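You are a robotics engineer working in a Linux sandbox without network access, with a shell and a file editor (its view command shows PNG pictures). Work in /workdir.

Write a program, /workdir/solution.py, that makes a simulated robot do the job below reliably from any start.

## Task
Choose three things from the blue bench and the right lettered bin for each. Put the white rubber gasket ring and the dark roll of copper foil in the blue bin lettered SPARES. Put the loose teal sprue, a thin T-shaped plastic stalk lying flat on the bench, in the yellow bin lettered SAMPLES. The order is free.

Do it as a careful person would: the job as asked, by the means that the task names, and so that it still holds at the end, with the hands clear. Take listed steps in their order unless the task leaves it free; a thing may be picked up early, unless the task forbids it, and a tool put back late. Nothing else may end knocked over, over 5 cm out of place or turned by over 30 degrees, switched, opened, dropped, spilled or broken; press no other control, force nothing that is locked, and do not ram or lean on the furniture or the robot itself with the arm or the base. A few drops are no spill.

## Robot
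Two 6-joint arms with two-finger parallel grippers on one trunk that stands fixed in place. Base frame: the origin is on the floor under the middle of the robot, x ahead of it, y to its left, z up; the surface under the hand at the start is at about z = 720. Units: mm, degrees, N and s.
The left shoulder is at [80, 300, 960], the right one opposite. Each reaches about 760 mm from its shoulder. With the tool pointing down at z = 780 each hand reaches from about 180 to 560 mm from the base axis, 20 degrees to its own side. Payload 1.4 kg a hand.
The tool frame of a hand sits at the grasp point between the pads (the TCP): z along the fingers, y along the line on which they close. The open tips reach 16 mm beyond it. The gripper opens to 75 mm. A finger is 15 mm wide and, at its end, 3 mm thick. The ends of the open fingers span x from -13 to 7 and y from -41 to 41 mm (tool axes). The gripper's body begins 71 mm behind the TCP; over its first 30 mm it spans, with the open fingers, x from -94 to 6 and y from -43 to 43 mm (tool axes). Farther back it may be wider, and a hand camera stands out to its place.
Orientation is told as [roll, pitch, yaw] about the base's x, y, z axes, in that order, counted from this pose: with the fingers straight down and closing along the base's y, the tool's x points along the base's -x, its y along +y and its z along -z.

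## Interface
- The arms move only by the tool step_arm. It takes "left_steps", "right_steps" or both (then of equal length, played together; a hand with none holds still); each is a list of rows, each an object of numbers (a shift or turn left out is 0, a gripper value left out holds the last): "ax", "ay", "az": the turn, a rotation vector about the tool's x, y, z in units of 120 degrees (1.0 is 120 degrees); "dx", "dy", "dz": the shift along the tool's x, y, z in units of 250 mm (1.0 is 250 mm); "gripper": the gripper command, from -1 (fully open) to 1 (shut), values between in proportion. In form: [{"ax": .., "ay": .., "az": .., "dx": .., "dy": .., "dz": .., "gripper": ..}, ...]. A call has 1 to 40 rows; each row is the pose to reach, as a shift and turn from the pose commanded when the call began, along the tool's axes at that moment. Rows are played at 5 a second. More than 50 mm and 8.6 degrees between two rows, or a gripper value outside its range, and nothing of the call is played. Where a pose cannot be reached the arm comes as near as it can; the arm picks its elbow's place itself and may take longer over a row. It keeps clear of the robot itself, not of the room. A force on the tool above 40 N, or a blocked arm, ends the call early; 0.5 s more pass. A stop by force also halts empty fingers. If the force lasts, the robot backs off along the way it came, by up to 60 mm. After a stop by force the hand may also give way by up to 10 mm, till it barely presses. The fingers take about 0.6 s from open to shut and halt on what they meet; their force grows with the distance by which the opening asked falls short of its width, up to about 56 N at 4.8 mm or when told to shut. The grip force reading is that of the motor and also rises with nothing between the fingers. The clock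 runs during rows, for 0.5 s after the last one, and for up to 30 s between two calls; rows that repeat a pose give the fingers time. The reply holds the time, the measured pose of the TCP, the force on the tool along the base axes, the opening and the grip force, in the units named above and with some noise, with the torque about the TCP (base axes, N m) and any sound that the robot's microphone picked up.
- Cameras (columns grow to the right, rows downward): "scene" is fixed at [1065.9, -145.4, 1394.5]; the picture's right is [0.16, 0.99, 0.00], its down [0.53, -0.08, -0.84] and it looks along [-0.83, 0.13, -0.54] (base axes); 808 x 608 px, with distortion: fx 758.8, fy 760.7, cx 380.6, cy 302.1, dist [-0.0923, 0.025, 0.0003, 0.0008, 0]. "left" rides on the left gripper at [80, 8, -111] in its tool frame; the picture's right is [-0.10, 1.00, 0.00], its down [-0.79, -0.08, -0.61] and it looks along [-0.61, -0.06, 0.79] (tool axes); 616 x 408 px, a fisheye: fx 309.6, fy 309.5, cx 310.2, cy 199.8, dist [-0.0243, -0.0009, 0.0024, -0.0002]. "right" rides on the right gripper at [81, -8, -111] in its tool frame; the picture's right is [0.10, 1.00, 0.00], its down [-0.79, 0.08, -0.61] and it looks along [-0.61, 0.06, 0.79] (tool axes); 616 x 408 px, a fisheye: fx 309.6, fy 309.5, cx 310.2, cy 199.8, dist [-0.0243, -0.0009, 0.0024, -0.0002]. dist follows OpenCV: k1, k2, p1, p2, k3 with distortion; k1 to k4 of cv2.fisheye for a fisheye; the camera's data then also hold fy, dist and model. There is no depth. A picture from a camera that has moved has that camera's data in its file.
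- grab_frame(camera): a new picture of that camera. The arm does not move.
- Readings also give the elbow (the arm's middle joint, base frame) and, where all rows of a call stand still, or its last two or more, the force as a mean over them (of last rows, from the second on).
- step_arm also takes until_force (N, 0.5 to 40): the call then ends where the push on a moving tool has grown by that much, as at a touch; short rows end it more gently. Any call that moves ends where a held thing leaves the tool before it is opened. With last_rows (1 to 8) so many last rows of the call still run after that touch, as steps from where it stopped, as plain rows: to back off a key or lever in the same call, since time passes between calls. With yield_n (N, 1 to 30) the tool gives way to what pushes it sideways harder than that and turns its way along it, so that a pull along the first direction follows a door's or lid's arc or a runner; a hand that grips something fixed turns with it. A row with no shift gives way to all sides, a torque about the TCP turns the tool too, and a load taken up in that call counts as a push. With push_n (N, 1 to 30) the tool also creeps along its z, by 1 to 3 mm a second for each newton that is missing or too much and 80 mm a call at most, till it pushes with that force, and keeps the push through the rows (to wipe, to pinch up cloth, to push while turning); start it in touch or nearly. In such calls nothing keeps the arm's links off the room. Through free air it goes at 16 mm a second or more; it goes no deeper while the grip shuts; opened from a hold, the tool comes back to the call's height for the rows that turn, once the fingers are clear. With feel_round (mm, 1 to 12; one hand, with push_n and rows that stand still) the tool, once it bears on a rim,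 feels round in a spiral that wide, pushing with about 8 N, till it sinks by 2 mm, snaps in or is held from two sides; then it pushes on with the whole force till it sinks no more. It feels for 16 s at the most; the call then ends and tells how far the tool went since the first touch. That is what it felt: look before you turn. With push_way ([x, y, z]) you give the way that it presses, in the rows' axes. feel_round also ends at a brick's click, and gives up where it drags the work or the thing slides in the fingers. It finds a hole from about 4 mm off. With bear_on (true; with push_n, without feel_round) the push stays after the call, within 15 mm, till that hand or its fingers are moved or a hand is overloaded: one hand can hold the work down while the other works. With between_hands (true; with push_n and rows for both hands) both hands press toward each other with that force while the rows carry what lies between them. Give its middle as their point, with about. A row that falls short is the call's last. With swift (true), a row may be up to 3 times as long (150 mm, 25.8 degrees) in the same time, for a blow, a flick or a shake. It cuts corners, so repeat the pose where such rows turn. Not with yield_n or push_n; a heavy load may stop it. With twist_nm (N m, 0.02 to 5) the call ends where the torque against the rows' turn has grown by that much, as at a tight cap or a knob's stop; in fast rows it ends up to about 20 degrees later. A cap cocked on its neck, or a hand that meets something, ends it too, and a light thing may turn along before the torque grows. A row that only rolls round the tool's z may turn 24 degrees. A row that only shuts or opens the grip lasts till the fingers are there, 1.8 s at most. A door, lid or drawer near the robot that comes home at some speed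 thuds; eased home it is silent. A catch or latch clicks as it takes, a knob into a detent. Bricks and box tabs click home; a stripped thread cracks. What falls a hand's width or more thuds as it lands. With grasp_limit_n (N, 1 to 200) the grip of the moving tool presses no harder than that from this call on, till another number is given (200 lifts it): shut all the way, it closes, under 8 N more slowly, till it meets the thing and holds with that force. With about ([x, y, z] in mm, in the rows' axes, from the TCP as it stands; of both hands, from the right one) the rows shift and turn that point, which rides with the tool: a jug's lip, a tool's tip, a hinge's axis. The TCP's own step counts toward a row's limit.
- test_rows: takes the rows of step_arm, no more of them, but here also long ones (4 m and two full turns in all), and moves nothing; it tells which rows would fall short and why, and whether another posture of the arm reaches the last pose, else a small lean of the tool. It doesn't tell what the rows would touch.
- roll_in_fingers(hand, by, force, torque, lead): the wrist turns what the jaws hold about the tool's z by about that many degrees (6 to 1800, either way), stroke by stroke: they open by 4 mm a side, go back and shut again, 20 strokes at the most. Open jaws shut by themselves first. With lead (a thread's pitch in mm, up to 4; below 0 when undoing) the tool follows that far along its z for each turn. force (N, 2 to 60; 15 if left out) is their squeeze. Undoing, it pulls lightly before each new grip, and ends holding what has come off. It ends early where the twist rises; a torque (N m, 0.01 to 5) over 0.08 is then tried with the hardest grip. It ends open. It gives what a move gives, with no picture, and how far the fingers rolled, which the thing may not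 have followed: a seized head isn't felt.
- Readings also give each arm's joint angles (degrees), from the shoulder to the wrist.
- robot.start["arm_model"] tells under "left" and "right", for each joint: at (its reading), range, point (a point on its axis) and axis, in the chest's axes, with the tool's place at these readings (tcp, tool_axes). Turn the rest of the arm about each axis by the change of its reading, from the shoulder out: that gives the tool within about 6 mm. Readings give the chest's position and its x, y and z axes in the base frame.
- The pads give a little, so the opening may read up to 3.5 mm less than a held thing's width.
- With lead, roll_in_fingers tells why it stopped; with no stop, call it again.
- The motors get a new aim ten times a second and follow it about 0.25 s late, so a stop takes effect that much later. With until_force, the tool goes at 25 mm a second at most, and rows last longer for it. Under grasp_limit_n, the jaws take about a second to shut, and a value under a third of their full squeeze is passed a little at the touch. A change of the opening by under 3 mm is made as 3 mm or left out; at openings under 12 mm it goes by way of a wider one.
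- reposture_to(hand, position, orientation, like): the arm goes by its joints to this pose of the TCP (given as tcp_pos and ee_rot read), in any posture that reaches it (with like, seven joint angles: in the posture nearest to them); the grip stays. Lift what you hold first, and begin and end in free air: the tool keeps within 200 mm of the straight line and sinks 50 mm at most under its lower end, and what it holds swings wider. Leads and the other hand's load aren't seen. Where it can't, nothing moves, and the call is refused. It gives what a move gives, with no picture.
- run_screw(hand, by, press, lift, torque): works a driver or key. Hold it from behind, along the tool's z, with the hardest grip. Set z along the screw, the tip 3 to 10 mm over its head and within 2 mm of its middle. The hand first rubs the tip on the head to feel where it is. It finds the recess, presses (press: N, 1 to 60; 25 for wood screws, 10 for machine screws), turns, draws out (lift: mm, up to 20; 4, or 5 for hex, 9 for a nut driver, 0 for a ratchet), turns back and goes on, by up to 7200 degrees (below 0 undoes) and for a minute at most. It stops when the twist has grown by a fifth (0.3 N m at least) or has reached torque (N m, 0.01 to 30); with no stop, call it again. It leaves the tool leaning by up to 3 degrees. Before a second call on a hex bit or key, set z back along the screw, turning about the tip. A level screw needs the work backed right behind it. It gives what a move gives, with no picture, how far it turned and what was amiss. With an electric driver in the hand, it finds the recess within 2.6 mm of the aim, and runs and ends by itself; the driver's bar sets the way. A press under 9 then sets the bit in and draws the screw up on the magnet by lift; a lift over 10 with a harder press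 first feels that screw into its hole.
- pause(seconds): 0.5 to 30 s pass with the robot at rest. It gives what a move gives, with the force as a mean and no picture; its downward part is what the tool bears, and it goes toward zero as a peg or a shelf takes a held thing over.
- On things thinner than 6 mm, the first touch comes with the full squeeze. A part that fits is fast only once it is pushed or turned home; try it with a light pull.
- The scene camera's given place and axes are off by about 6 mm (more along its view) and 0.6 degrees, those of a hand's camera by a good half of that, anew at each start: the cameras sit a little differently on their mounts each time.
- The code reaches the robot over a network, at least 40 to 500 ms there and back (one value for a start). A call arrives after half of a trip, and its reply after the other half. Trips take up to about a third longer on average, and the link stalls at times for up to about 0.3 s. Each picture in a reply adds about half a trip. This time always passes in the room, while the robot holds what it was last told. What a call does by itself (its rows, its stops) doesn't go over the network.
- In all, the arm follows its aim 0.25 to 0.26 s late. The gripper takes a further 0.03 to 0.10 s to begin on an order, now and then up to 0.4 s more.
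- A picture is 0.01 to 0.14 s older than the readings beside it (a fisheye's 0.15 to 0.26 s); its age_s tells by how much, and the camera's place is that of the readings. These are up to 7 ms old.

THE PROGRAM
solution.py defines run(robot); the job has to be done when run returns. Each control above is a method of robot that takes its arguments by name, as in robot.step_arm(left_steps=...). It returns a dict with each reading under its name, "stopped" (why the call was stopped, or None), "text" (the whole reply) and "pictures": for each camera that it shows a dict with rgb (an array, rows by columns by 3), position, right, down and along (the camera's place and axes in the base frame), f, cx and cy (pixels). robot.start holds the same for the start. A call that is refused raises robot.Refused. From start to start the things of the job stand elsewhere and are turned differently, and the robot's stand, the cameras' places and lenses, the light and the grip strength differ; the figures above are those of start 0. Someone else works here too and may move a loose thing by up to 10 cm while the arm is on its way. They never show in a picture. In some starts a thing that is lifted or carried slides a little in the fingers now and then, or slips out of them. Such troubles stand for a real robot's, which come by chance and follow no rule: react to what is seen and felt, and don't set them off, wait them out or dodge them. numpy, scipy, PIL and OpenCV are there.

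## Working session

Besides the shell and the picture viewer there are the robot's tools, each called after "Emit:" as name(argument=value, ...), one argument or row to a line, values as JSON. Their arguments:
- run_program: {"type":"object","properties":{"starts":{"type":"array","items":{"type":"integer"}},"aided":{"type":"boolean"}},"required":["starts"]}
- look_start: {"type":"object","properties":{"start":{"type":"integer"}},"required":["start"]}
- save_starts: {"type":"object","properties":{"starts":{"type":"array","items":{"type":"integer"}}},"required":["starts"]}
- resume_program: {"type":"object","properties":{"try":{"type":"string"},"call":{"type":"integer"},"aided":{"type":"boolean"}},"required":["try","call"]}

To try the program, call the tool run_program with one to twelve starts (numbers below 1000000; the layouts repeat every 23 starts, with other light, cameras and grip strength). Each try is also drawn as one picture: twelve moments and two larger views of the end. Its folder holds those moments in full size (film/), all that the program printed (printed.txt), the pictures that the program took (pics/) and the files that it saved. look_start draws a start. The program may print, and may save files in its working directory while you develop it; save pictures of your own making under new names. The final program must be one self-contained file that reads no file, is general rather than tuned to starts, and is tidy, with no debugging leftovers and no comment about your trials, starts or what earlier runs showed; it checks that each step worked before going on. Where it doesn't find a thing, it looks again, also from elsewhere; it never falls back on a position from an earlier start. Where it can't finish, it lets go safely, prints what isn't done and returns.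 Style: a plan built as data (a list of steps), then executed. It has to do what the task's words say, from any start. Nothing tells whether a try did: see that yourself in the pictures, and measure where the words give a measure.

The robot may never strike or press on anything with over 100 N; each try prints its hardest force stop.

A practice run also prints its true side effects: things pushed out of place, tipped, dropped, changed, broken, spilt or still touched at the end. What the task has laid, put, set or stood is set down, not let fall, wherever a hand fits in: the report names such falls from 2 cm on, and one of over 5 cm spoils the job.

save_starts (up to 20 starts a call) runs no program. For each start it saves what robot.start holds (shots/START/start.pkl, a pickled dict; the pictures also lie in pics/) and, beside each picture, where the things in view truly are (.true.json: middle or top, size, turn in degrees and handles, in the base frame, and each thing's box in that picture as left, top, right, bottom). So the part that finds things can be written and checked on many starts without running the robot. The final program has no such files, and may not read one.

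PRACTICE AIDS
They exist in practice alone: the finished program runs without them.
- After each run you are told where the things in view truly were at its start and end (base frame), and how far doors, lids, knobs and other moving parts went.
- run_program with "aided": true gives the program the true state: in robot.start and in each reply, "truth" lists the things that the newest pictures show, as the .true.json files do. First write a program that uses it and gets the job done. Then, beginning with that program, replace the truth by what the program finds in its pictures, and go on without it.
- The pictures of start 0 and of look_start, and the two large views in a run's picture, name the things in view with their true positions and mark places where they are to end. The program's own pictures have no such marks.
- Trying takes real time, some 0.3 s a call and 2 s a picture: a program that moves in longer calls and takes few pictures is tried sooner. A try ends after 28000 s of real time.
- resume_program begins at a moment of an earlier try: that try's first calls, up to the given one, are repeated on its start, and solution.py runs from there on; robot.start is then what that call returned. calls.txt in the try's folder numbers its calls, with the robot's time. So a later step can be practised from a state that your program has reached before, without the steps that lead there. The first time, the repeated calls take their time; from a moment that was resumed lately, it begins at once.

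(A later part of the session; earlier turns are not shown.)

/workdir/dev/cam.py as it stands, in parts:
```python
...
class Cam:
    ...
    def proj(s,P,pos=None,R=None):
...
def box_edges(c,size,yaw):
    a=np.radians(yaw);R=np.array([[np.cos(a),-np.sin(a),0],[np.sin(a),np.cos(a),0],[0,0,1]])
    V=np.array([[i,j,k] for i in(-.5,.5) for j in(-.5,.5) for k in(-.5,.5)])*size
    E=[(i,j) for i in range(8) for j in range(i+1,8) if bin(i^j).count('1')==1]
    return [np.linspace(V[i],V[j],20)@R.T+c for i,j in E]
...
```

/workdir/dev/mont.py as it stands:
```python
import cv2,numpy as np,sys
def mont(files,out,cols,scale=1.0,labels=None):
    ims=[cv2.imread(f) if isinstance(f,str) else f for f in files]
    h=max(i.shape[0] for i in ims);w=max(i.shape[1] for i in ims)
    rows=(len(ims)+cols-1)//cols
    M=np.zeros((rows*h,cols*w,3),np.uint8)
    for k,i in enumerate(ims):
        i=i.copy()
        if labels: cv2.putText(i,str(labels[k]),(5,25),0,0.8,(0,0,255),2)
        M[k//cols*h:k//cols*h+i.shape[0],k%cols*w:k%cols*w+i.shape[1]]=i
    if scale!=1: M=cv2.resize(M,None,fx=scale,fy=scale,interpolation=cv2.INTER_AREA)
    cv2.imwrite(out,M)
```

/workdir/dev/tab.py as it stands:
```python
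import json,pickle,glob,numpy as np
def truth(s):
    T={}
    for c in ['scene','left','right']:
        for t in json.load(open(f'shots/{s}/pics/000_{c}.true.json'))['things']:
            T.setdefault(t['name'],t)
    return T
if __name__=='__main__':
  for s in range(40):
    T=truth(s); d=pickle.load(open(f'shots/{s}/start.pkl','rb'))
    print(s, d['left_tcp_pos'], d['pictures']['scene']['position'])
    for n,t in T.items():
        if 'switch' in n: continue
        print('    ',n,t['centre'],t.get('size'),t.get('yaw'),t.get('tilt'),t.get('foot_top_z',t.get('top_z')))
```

View /workdir/view/a.png

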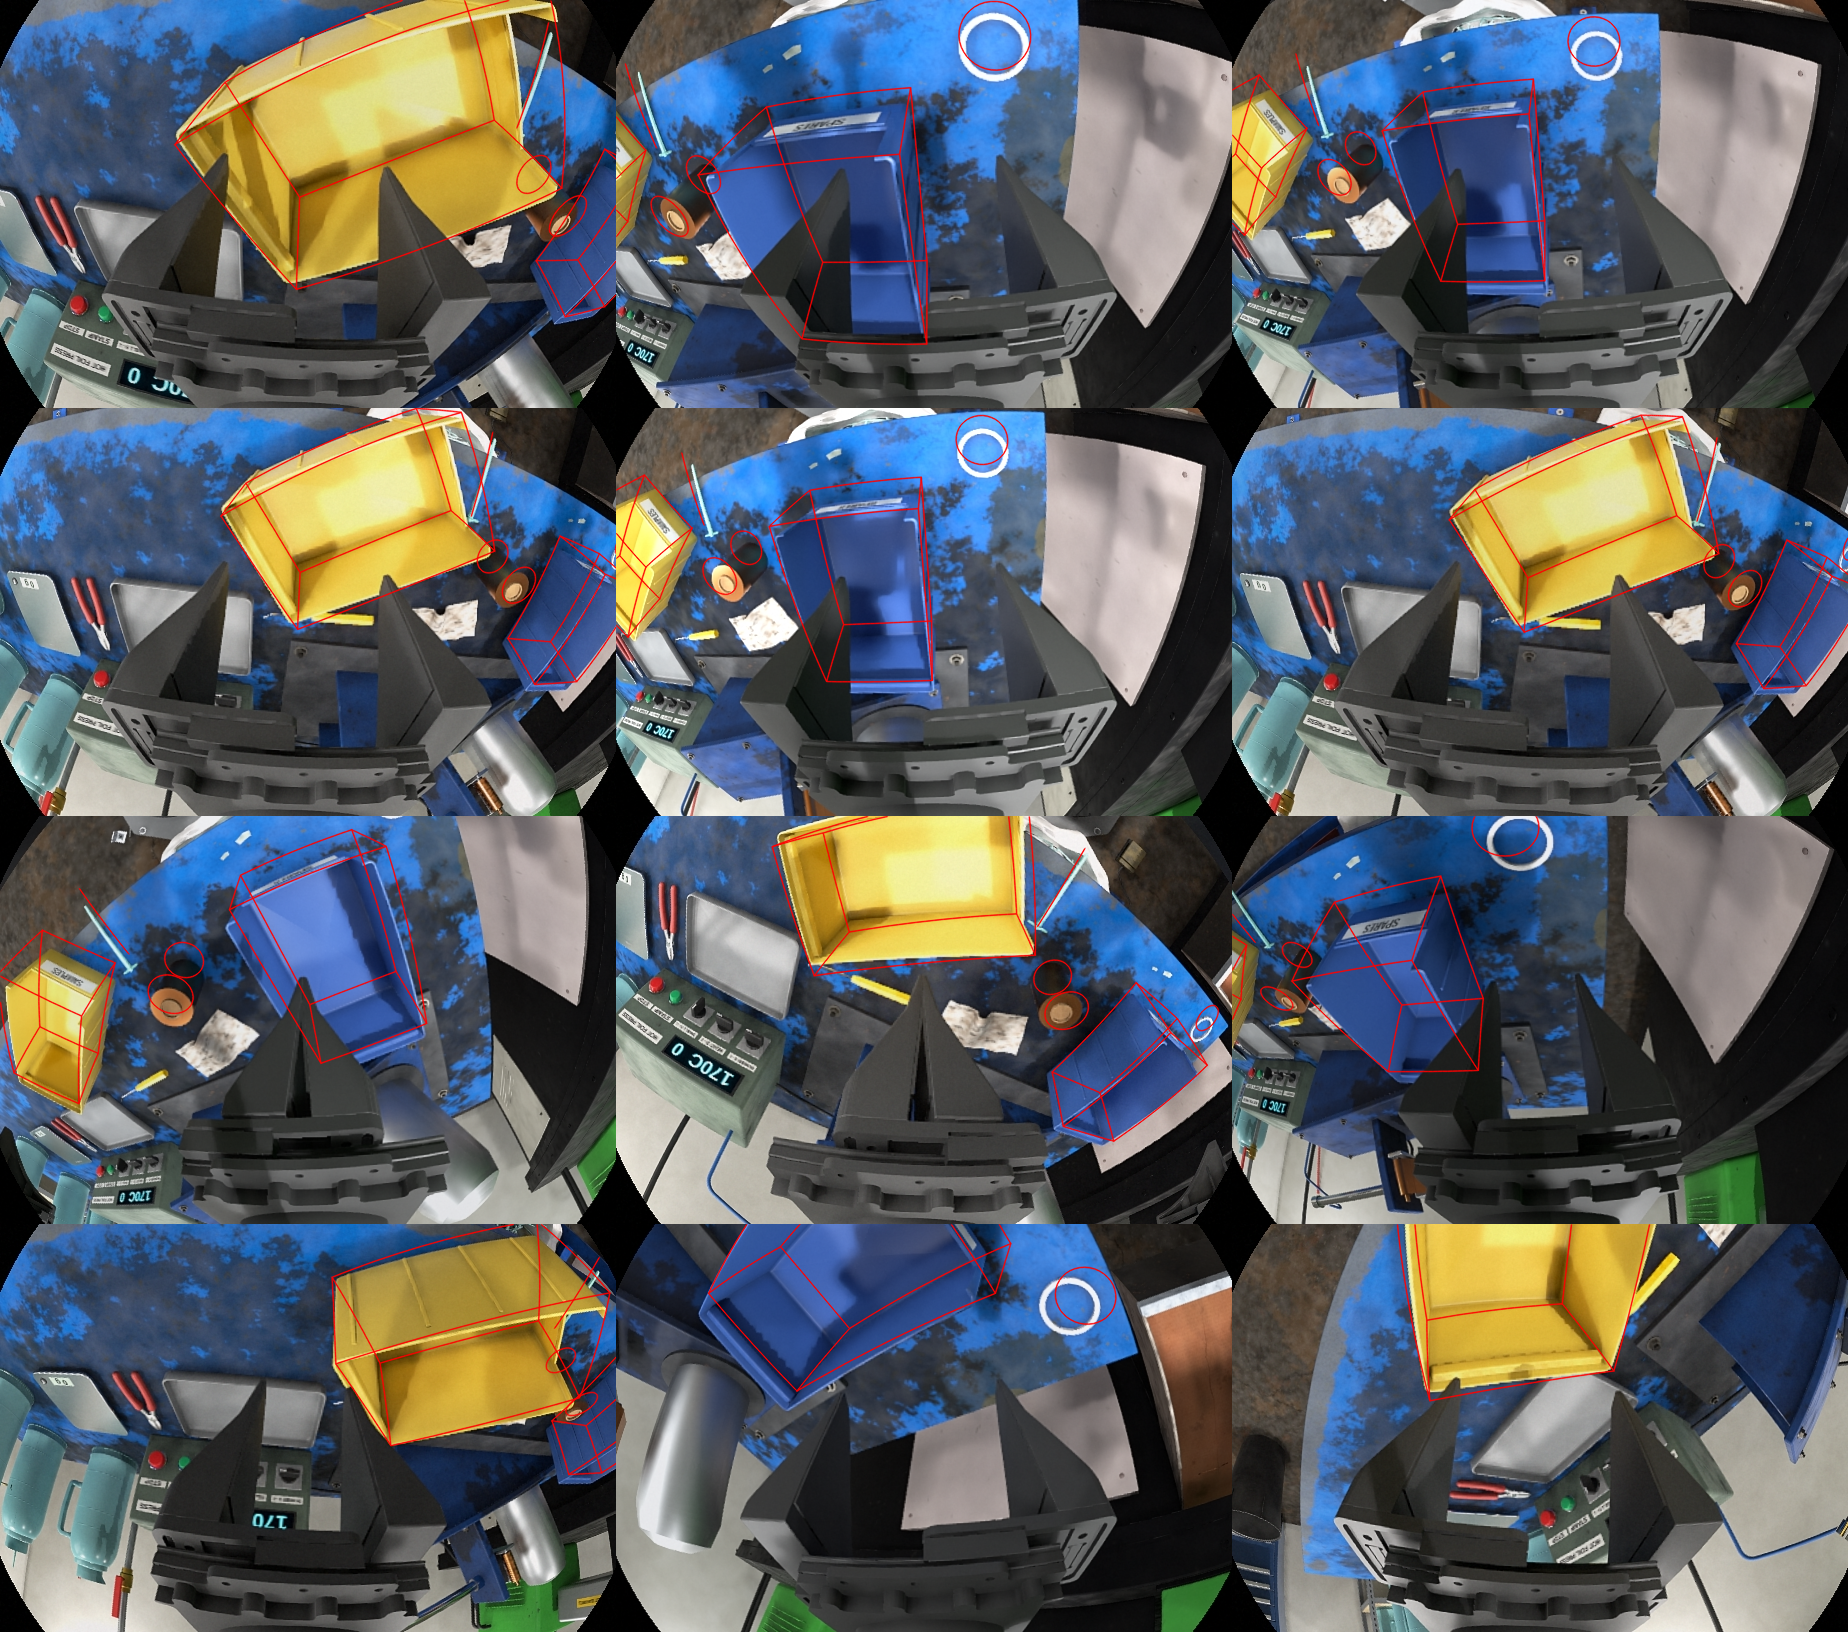

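```bash
cd /workdir; cat > dev/t1.py <<'E'
import sys; sys.path.insert(0,'dev')
from mont import *
from cam import *
from tab import *
L=pickle.load(open('runs/003_start4/log.pkl','rb'))
xs=np.arange(200,800,1.5);ys=np.arange(550,-650,-1.5)
G=np.stack(np.broadcast_arrays(xs[::-1,None],ys[None,:],720.),-1)
ims=[]
V=[(n,Cam(p)) for w,c,r in L for n,p in r.get('pictures',{}).items()]
for k in [11,3,4,9,10,15]:
    n,c=V[k]
    uv=c.proj(G).astype(np.float32)
    im=cv2.remap(c.rgb,uv[...,0],uv[...,1],cv2.INTER_LINEAR)
    f=im.astype(np.float32)+8
    ch=(f[...,2]-f[...,0])/(f[...,2]+f[...,0])
    ims+=[im[...,::-1],cv2.cvtColor(np.clip(ch*255,0,255).astype(np.uint8),cv2.COLOR_GRAY2BGR)]
mont(ims,'view/a.png',2,0.85)
E
python3 dev/t1.py
```

```text
(no output)
```

View /workdir/view/a.png

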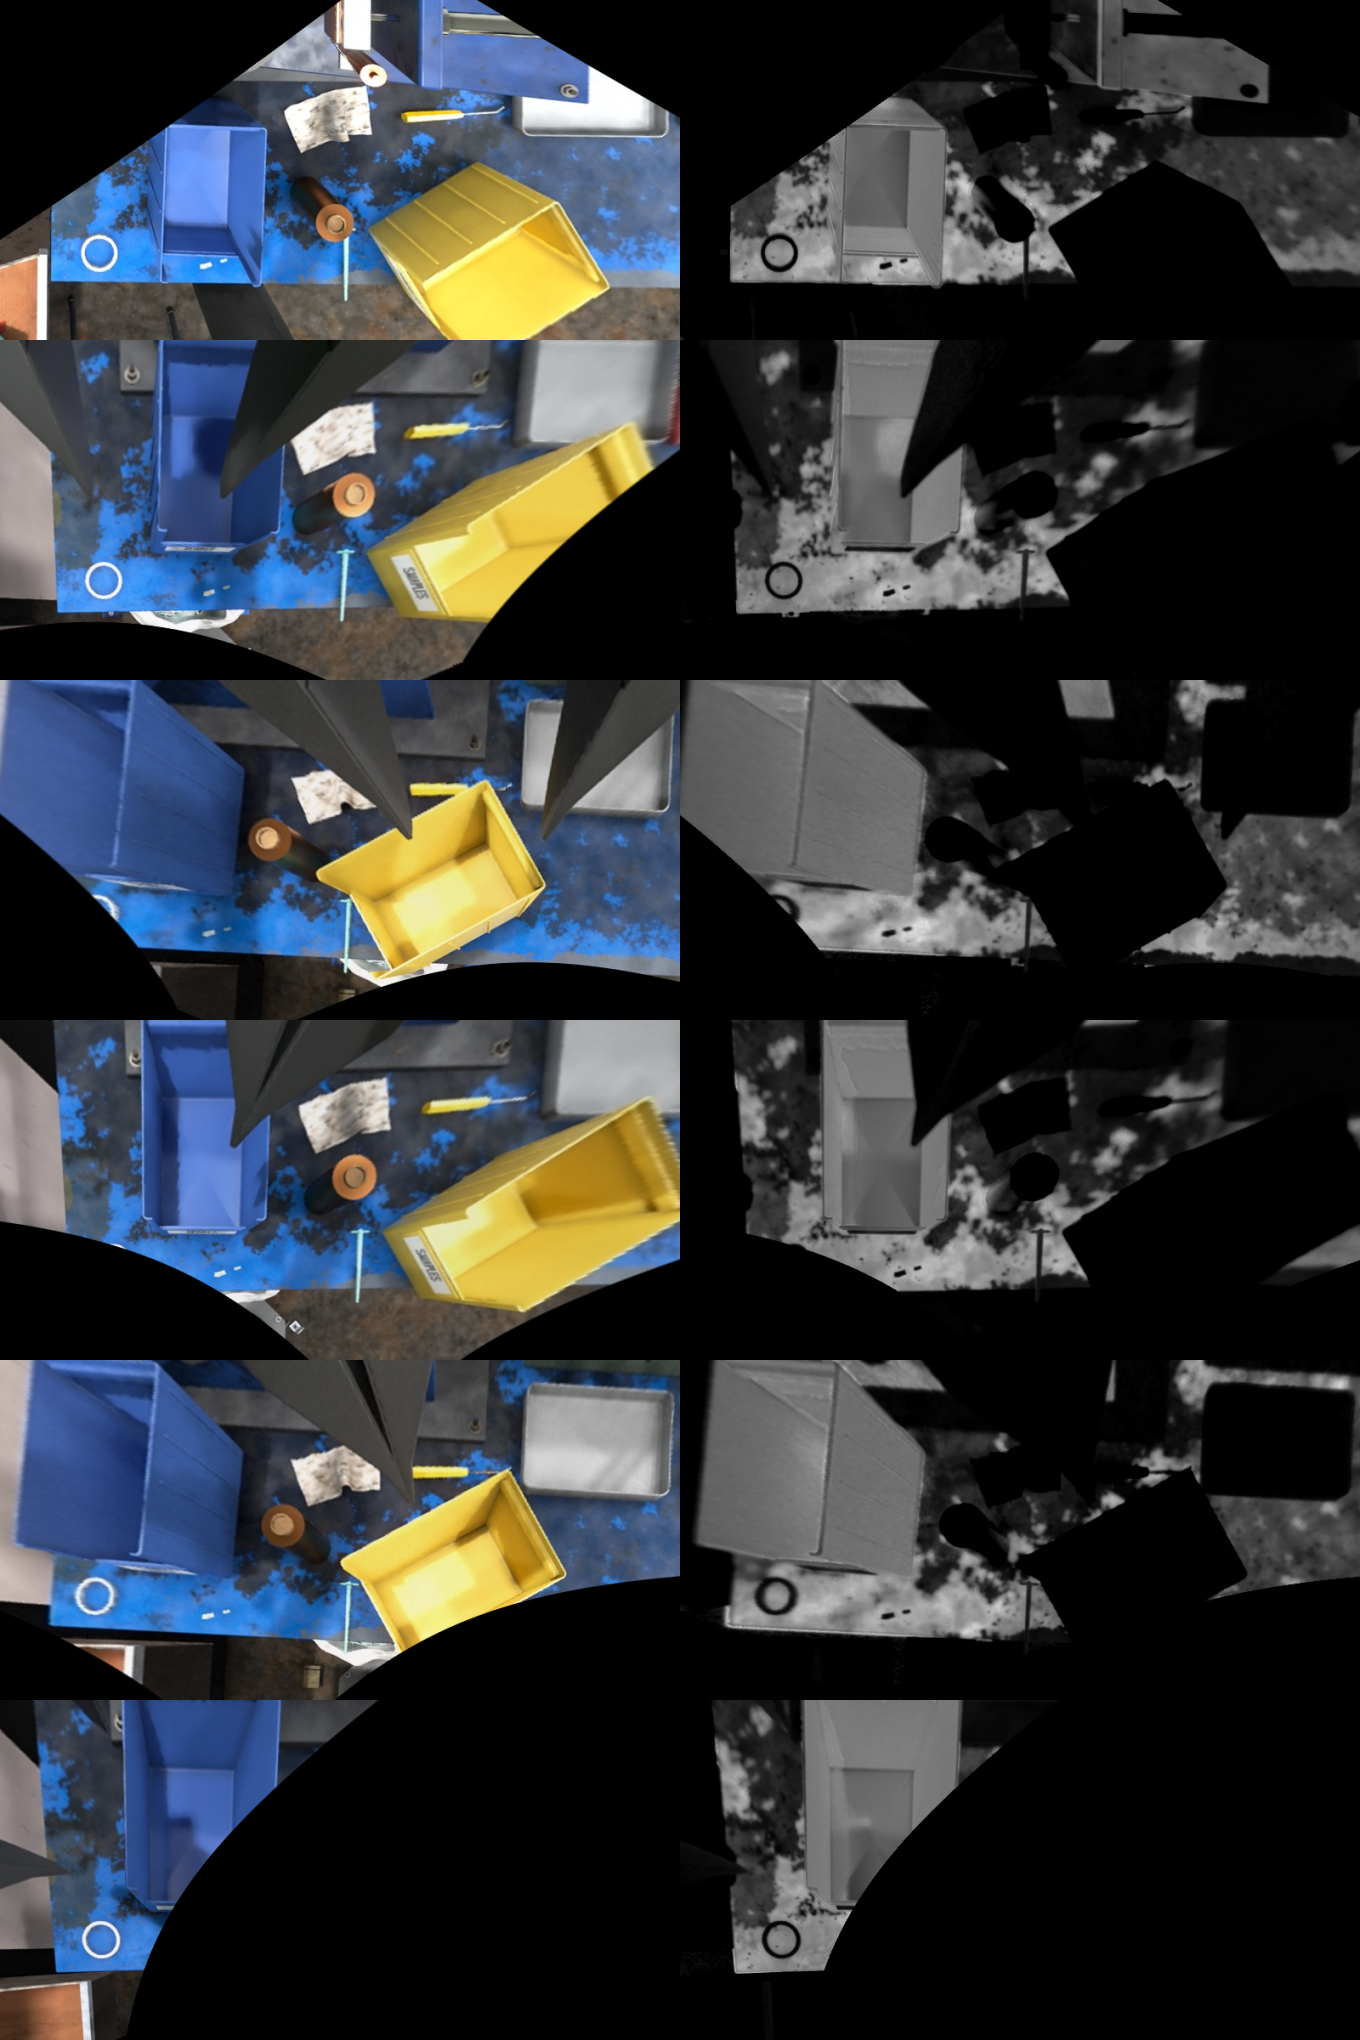

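```bash
cd /workdir; cat > dev/t2.py <<'E'
import pickle,numpy as np
from scipy.spatial.transform import Rotation as Rot
R0=np.diag([-1.,1,-1])
def rot(rpy): return Rot.from_euler('xyz',rpy,degrees=True).as_matrix()@R0
def fk(m,q):
    R=np.eye(3);t=np.zeros(3);pts=[]
    for a,p,ax,qq in zip(m['at'],m['point'],m['axis'],q):
        p=np.array(p);pts.append(R@p+t)
        r=Rot.from_rotvec(np.array(ax)*np.radians(qq-a)).as_matrix()
        t=t+R@(p-r@p);R=R@r
    return R@np.array(m['tcp'])+t+[0,0,960],R@np.array(m['tool_axes']).T,np.array(pts)+[0,0,960]
L=pickle.load(open('runs/003_start4/log.pkl','rb'))
M=L[0][2]['arm_model']
for w,c,r in L:
    if w=='move':
        for h in('left','right'):
            p,R,_=fk(M[h],r[h+'_joint angles'])
            print(h,r[h+'_joint angles'],np.round(p-r[h+'_tcp_pos'],1),np.round(Rot.from_matrix(R@rot(r[h+'_ee_rot']).T).as_rotvec(degrees=True),1))
for s in (0,6,18,5):
  M=pickle.load(open(f'shots/{s}/start.pkl','rb'))['arm_model']
  for h in M:
    p,R,pts=fk(M[h],[0,0,0,90,90,90,0]); print(s,h,np.round(p,1),np.round(R,3).tolist(),np.round(pts,1).tolist())
E
python3 dev/t2.py
```

```text
left [-0.2, 21.3, 0.0, 76.0, 83.3, 89.8, -0.2] [-0.1  0.2 -0. ] [-0. -0.  0.]
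right [-0.2, 21.7, 0.0, 75.6, 83.6, 89.8, -0.3] [-0.1  0.1 -0.1] [0.  0.1 0.1]
left [0.7, 23.5, 0.0, 72.0, 84.7, 89.7, 0.7] [ 0.1 -0.3  0.1] [0. 0. 0.]
right [0.8, 23.6, 0.0, 71.9, 87.3, 89.9, 0.6] [ 0.3  0.1 -0.4] [0.1 0.  0. ]
left [20.5, 28.3, 0.0, 63.4, 84.5, 96.9, 2.1] [0.1 0.3 0.1] [ 0.  -0.1 -0. ]
right [19.2, 28.0, 0.0, 64.0, 87.5, 96.3, 1.9] [-0.2 -0.6 -0.3] [-0.1  0.1  0. ]
left [-18.6, -0.7, 0.0, 116.0, 44.9, 83.6, -17.6] [-0.2 -0.3 -0.3] [-0.   0.  -0.1]
right [-20.8, -1.8, 0.0, 118.0, 43.8, 82.8, -17.7] [-0.1  0.2 -0.1] [ 0. -0. -0.]
left [-5.8, 7.4, 0.0, 109.6, 41.6, 87.4, 54.7] [ 0.1 -0.  -0.5] [-0.  0.  0.]
right [-7.5, 6.6, 0.0, 111.6, 40.8, 87.0, 54.4] [-0.1  0.2 -0.3] [0.  0.1 0. ]
left [8.4, 7.7, 0.0, 110.2, 41.4, 92.8, -61.8] [-0.  -0.1 -0.2] [-0.   0.1 -0.1]
right [6.7, 6.6, 0.0, 112.2, 40.2, 92.1, -61.8] [ 0.1 -0.  -0. ] [0.  0.1 0.1]
left [8.1, 18.6, 0.0, 89.5, 40.4, 94.0, 7.0] [ 0.3  0.4 -0.2] [-0.  -0.   0.1]
right [6.7, 17.7, 0.0, 91.4, 39.7, 93.4, 6.9] [-0.   0.2 -0. ] [-0.   0.   0.1]
left [12.5, -4.3, 0.0, 128.5, 35.1, 94.6, 11.7] [ 0.3 -0.1  0. ] [ 0.  -0.1  0. ]
right [10.5, -5.2, 0.0, 130.4, 34.1, 93.7, 11.6] [-0.2 -0.1 -0. ] [-0.1  0.  -0. ]
left [-33.0, 12.5, 0.0, 109.9, 49.1, 79.1, -3.2] [-0.5  0.   0.1] [-0. -0.  0.]
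right [-35.1, 12.0, 0.0, 111.7, 48.2, 78.3, -3.5] [ 0.4 -0.2  0.5] [-0.1 -0.1 -0. ]
0 left [ 281.   300.  1043.7] [[-1.0, 0.0, 0.0], [0.0, 1.0, -0.0], [-0.0, -0.0, -1.0]] [[60.0, 300.0, 919.1], [80.0, 299.9, 960.0], [80.0, 299.9, 960.0], [80.0, 300.0, 1224.0], [325.0, 300.0, 1284.0], [364.4, 300.0, 1210.0], [325.0, 299.9, 1174.7]]
0 right [ 281.  -300.  1043.7] [[-1.0, 0.0, -0.0], [0.0, 1.0, -0.0], [0.0, -0.0, -1.0]] [[60.0, -300.0, 919.1], [80.0, -300.0, 960.0], [80.0, -300.0, 960.0], [80.0, -300.0, 1223.9], [325.0, -300.0, 1284.0], [364.5, -300.1, 1210.0], [325.0, -300.0, 1174.7]]
6 left [ 281.   300.  1043.7] [[-1.0, -0.0, -0.0], [-0.0, 1.0, -0.0], [0.0, -0.0, -1.0]] [[60.0, 300.0, 919.1], [80.0, 300.0, 960.0], [80.0, 300.0, 960.0], [80.0, 300.0, 1224.0], [325.1, 300.0, 1284.0], [364.5, 300.0, 1209.9], [325.0, 300.0, 1174.7]]
6 right [ 280.9 -300.  1043.8] [[-1.0, -0.0, -0.0], [-0.0, 1.0, 0.0], [0.0, 0.0, -1.0]] [[60.0, -300.0, 919.1], [80.0, -300.0, 960.0], [80.0, -300.0, 960.0], [80.0, -300.0, 1224.0], [325.0, -299.9, 1284.1], [364.4, -300.0, 1210.1], [325.0, -300.0, 1174.7]]
18 left [ 281.   300.  1043.8] [[-1.0, -0.0, 0.0], [-0.0, 1.0, -0.0], [-0.0, -0.0, -1.0]] [[60.0, 300.0, 919.1], [80.0, 299.9, 960.0], [80.0, 299.9, 960.0], [80.0, 299.9, 1224.0], [325.0, 299.9, 1284.0], [364.5, 300.0, 1210.1], [325.0, 300.0, 1174.7]]
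18 right [ 281.  -300.  1043.7] [[-1.0, 0.0, -0.0], [0.0, 1.0, 0.0], [0.0, 0.0, -1.0]] [[60.0, -300.0, 919.1], [80.0, -299.9, 960.0], [80.0, -299.9, 960.0], [80.0, -300.0, 1224.0], [325.0, -300.0, 1284.0], [364.5, -300.0, 1210.0], [324.9, -300.0, 1174.7]]
5 left [ 281.   300.  1043.6] [[-1.0, 0.0, -0.0], [0.0, 1.0, 0.0], [0.0, 0.0, -1.0]] [[60.0, 300.0, 919.1], [80.0, 300.0, 960.0], [80.0, 300.0, 960.0], [80.0, 299.9, 1224.0], [325.0, 299.9, 1284.0], [364.5, 299.9, 1210.0], [325.0, 300.0, 1174.6]]
5 right [ 280.9 -300.  1043.7] [[-1.0, 0.0, -0.0], [0.0, 1.0, 0.0], [0.0, 0.0, -1.0]] [[60.0, -300.0, 919.1], [80.0, -300.0, 960.0], [80.0, -300.0, 960.0], [80.0, -299.9, 1224.0], [325.0, -299.9, 1284.0], [364.5, -300.0, 1210.0], [324.9, -300.0, 1174.7]]
```

```bash
cd /workdir; cat > dev/t3.py <<'E'
import sys; sys.path.insert(0,'dev')
from mont import *
from cam import *
from tab import *
R0=np.diag([-1.,1,-1])
def rot(rpy): return Rot.from_euler('xyz',rpy,degrees=True).as_matrix()@R0
def bx(lo,hi): 
    lo=np.array(lo,float);hi=np.array(hi,float); return box_edges((lo+hi)/2,hi-lo,0)
def show(p,r,h,sc=4):
    c=Cam(p);R=rot(r[h+'_ee_rot']);t=np.array(r[h+'_tcp_pos'])
    im=cv2.resize((255*(c.rgb[...,::-1]/255.)**0.6).astype(np.uint8),None,fx=sc,fy=sc,interpolation=cv2.INTER_CUBIC)
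    for l in bx([-94,-43,-101],[6,43,-71])+bx([-13,-41,0],[7,41,16])+bx([75,-5,-116],[85,5,-106]):
        uv=(c.proj(l@R.T+t)+.5)*sc-.5
        cv2.polylines(im,[np.round(uv*8).astype(np.int32)],False,(0,0,255),1,cv2.LINE_AA,3)
    u=(c.proj(R@[-10,0,-90]+t)*sc).astype(int)
    im=cv2.copyMakeBorder(im,400,400,400,400,0)
    return im[u[1]+100:u[1]+700,u[0]+80:u[0]+720]
ims=[]
for s,h in [(6,'right'),(0,'right'),(16,'right'),(9,'left'),(20,'left'),(18,'left')]:
    d=pickle.load(open(f'shots/{s}/start.pkl','rb')); ims.append(show(d['pictures']['scene'],d,h))
mont(ims,'view/a.png',3)
E
python3 dev/t3.py
```

```text
(no output)
```

View /workdir/view/a.png

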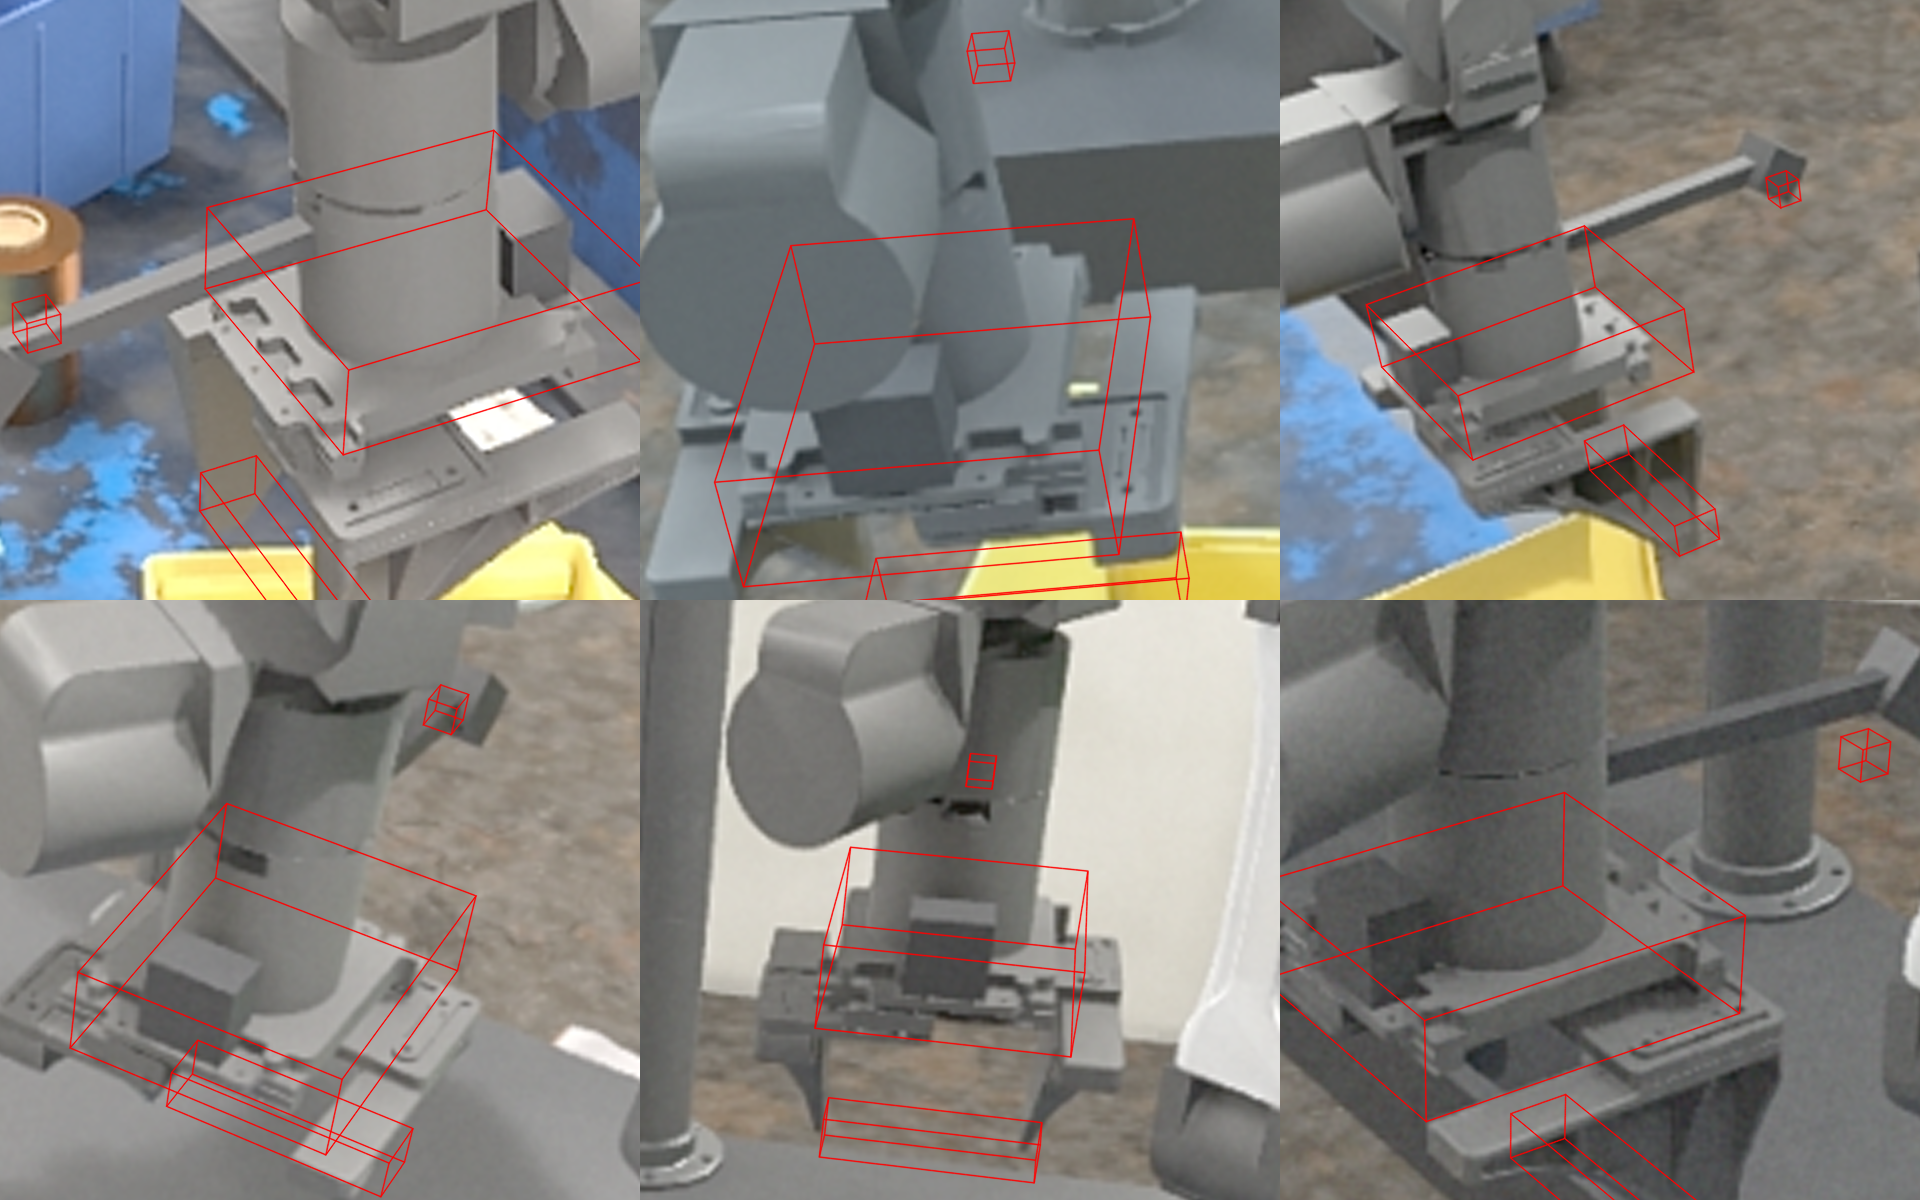

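```bash
cd /workdir; cat > dev/base.py <<'E'
import numpy as np, pickle
from scipy.spatial.transform import Rotation as Rot
DOWN=np.diag([-1.,1,-1])
BASE={'left':np.array([60.,300]),'right':np.array([60.,-300])}
def rot(rpy): return Rot.from_euler('xyz',rpy,degrees=True).as_matrix()@DOWN
def rv(v): return Rot.from_rotvec(v,degrees=True).as_matrix()
def ik(h,p,R):
    x,z=R[:,0],R[:,2]
    W=p-166.3*z-44*x
    d=W[:2]-BASE[h];az=np.arctan2(d[1],d[0]);u=np.array([np.cos(az),np.sin(az),0]);n=np.array([-u[1],u[0],0])
    ph=np.arctan2(-z@u,-z[2])
    r=np.hypot(*d)-20+74*np.sin(ph);hh=W[2]+74*np.cos(ph)-960
    D=np.hypot(r,hh);a,b=264,252.24
    if D>a+b: return None
    q2=90-np.degrees(np.arctan2(hh,r)+np.arccos((a*a+D*D-b*b)/(2*a*D)))
    q4=193.76-np.degrees(np.arccos((a*a+b*b-D*D)/(2*a*b)))
    q5=np.degrees(ph)-q2-q4+180
    A=np.cos(ph)*u-np.sin(ph)*np.array([0,0,1])
    q7=np.degrees(np.arctan2(-R[:,1]@A,-x@A))
    return np.array([np.degrees(az),q2,q4,q5,np.degrees(np.arcsin(z@n)),q7,D])
def ok(h,p,R):
    q=ik(h,p,R)
    return q is not None and q[6]<508 and abs(q[3])<84 and abs(q[5])<112
def tool(h,p,yaw,lean=0):
    d=p[:2]-BASE[h];az=np.arctan2(d[1],d[0]);n=np.array([-np.sin(az),np.cos(az),0])
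    return rv(-lean*n)@rot([0,0,yaw])
class Bot:
    def __init__(s,robot):
        s.robot=robot;s.r=robot.start;s.log=[('start',robot.start,None)]
    def pose(s,h): return np.array(s.r[h+'_tcp_pos']),rot(s.r[h+'_ee_rot'])
    def rows(s,h,p,R,n,g):
        p0,R0=s.pose(h)
        d=R0.T@(p-p0); w=Rot.from_matrix(R0.T@R).as_rotvec(degrees=True)
        rows=[]
        for k in list(range(1,n+1))+[n]:
            row=dict(zip(['dx','dy','dz','ax','ay','az'],map(float,np.r_[d*k/n/250,w*k/n/120])))
            if g is not None: row['gripper']=g
            rows.append(row)
        return rows
    def move(s,t,g=None,step=30,**opt):
        n=1
        for h,(p,R) in t.items():
            p0,R0=s.pose(h)
            n=max(n,int(np.ceil(np.linalg.norm(p-p0)/step)),int(np.ceil(np.degrees(Rot.from_matrix(R0.T@R).magnitude())/7)))
        s.r=s.robot.step_arm(**{h+'_steps':s.rows(h,p,R,n,g) for h,(p,R) in t.items()},**opt)
        s.log.append(('move',s.r,t))
        for h,(pt,Rt) in t.items():
            p,R=s.pose(h)
            print(h,s.r['time_s'],s.r['stopped'],np.round(pt),'err',np.round(p-pt,1),np.round(Rot.from_matrix(R@Rt.T).as_rotvec(degrees=True),1),'F',s.r[h+'_ft_force'],'w',s.r[h+'_gripper_width'],s.r[h+'_grip_force'])
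        return s.r
    def grab(s,c):
        r=s.robot.grab_frame(camera=c); s.log.append(('grab',r,s.r)); return r
    def save(s): pickle.dump(s.log,open('log.pkl','wb'))
if __name__=='__main__':
    for lean in (0,10,20,30,-10):
        print('lean',lean)
        for z in (735,790,850,900,950,1000,1050):
            rs=[r for r in range(100,760,5) if ok('left',np.array([60+r,300,z]),tool('left',np.array([60+r,300,z]),0,lean))]
            print('  ',z,(rs[0],rs[-1],len(rs)*5-(rs[-1]-rs[0])-5) if rs else None)
    L=pickle.load(open('runs/003_start4/log.pkl','rb'))
    for w,c,r in L[-9:]:
        if w=='move':
            for h in BASE: print(r[h+'_joint angles'],np.round(ik(h,np.array(r[h+'_tcp_pos']),rot(r[h+'_ee_rot'])),1))
E
python3 dev/base.py
cat > solution.py <<'E'
import sys; sys.path.insert(0,'/workdir/dev')
from base import *
import json
def run(robot):
    b=Bot(robot)
    T={t['name']:t for t in robot.start['truth']}
    def polar(h,r,az,z,yaw=0):
        sg=1 if h=='left' else -1
        a=np.radians(az*sg);p=np.r_[BASE[h]+r*np.array([np.cos(a),np.sin(a)]),z]
        return p,rot([0,0,(az+yaw)*sg])
    b.move({h:(np.r_[b.pose(h)[0][:2],max(990,b.pose(h)[0][2])],b.pose(h)[1]) for h in BASE})
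    b.move({h:polar(h,240,10,1020) for h in BASE},1); b.robot.pause(seconds=0.5)
    for c in ('left','right','scene'):
        for t in b.grab(c)['truth']: T[t['name']]=t
    b.move({h:polar(h,240,-35,1020,20) for h in BASE})
    for c in ('left','right'): 
        for t in b.grab(c)['truth']: T[t['name']]=t
    b.move({h:polar(h,240,55,1020,0) for h in BASE})
    for c in ('left','scene'): 
        for t in b.grab(c)['truth']: T[t['name']]=t
    rng=np.random.default_rng(int(T['spares bin']['centre'][0]))
    for n,g in [('gasket ring',0.2),('spares bin',0.8),('roll of copper foil',-1),('plastic sprue',0.2),('sample bin',0.8)]:
        c=np.array(T[n]['centre']);h='left' if n in('gasket ring','spares bin','roll of copper foil') or c[1]>0 else 'right'
        if h=='right' and b.pose('left')[0][1]<250: b.move({'left':polar('left',240,20,1010)})
        d=c[:2]-BASE[h];az=np.degrees(np.arctan2(d[1],d[0]))
        yaw=az+rng.uniform(-60,60) if n=='gasket ring' else az if 'roll' in n else az+(T[n]['yaw']+90-az+90)%180-90
        for back in range(0,200,10):
            p=np.r_[c[:2]-d/np.linalg.norm(d)*back,905]-(np.r_[np.cos(np.radians(yaw)),np.sin(np.radians(yaw)),0]*(0 if 'bin' in n else 15))
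            R=tool(h,p,yaw,0)
            if ok(h,p,R): break
        b.move({h:polar(h,np.clip(np.linalg.norm(b.pose(h)[0][:2]-BASE[h]),240,350),np.degrees(np.arctan2(*(b.pose(h)[0][:2]-BASE[h])[::-1]))*(1 if h=='left' else -1),950)})
        b.move({h:(p,R)},g); b.move({h:(p,R)}); b.grab(h)
    b.save()
E
```

```text
lean 0
   735 (100, 480, 0)
   790 (100, 475, 0)
   850 (100, 465, 0)
   900 (100, 445, 0)
   950 (100, 400, 0)
   1000 (135, 320, 0)
   1050 None
lean 10
   735 (100, 525, 0)
   790 (100, 520, 0)
   850 (100, 505, 0)
   900 (100, 490, 0)
   950 (100, 465, 0)
   1000 (100, 420, 0)
   1050 (200, 315, 0)
lean 20
   735 (100, 565, 0)
   790 (100, 560, 0)
   850 (100, 550, 0)
   900 (100, 535, 0)
   950 (100, 510, 0)
   1000 (100, 480, 0)
   1050 (130, 435, 0)
lean 30
   735 (115, 610, 0)
   790 (100, 605, 0)
   850 (100, 595, 0)
   900 (100, 580, 0)
   950 (100, 555, 0)
   1000 (100, 530, 0)
   1050 (100, 495, 0)
lean -10
   735 (100, 440, 0)
   790 (100, 435, 0)
   850 (100, 415, 0)
   900 (100, 380, 0)
   950 (100, 315, 0)
   1000 None
   1050 None
[12.5, -4.3, 0.0, 128.5, 35.1, 94.6, 11.7] [-12.5  -4.3 128.5  35.2   4.6  11.7 278.6]
[10.5, -5.2, 0.0, 130.4, 34.1, 93.7, 11.6] [ 10.5  -5.2 130.4  34.1  -3.6 -11.6 271.4]
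[-33.0, 12.5, 0.0, 109.9, 49.1, 79.1, -3.2] [ 32.9  12.6 109.8  49.1 -10.9  -3.2 345.3]
[-35.1, 12.0, 0.0, 111.7, 48.2, 78.3, -3.5] [-35.1  12.  111.8  48.2  11.7   3.5 338.8]/workdir/dev/base.py:15: RuntimeWarning: invalid value encountered in arccos
  q2=90-np.degrees(np.arctan2(hh,r)+np.arccos((a*a+D*D-b*b)/(2*a*D)))
/workdir/dev/base.py:16: RuntimeWarning: invalid value encountered in arccos
  q4=193.76-np.degrees(np.arccos((a*a+b*b-D*D)/(2*a*b)))
```

```bash
cd /workdir; sed -i 's/^def run(robot):/def run(robot):\n    sys.stdout=open("out.txt","w",buffering=1)/' solution.py; cp solution.py dev/collect1.py
```

```text
(no output)
```

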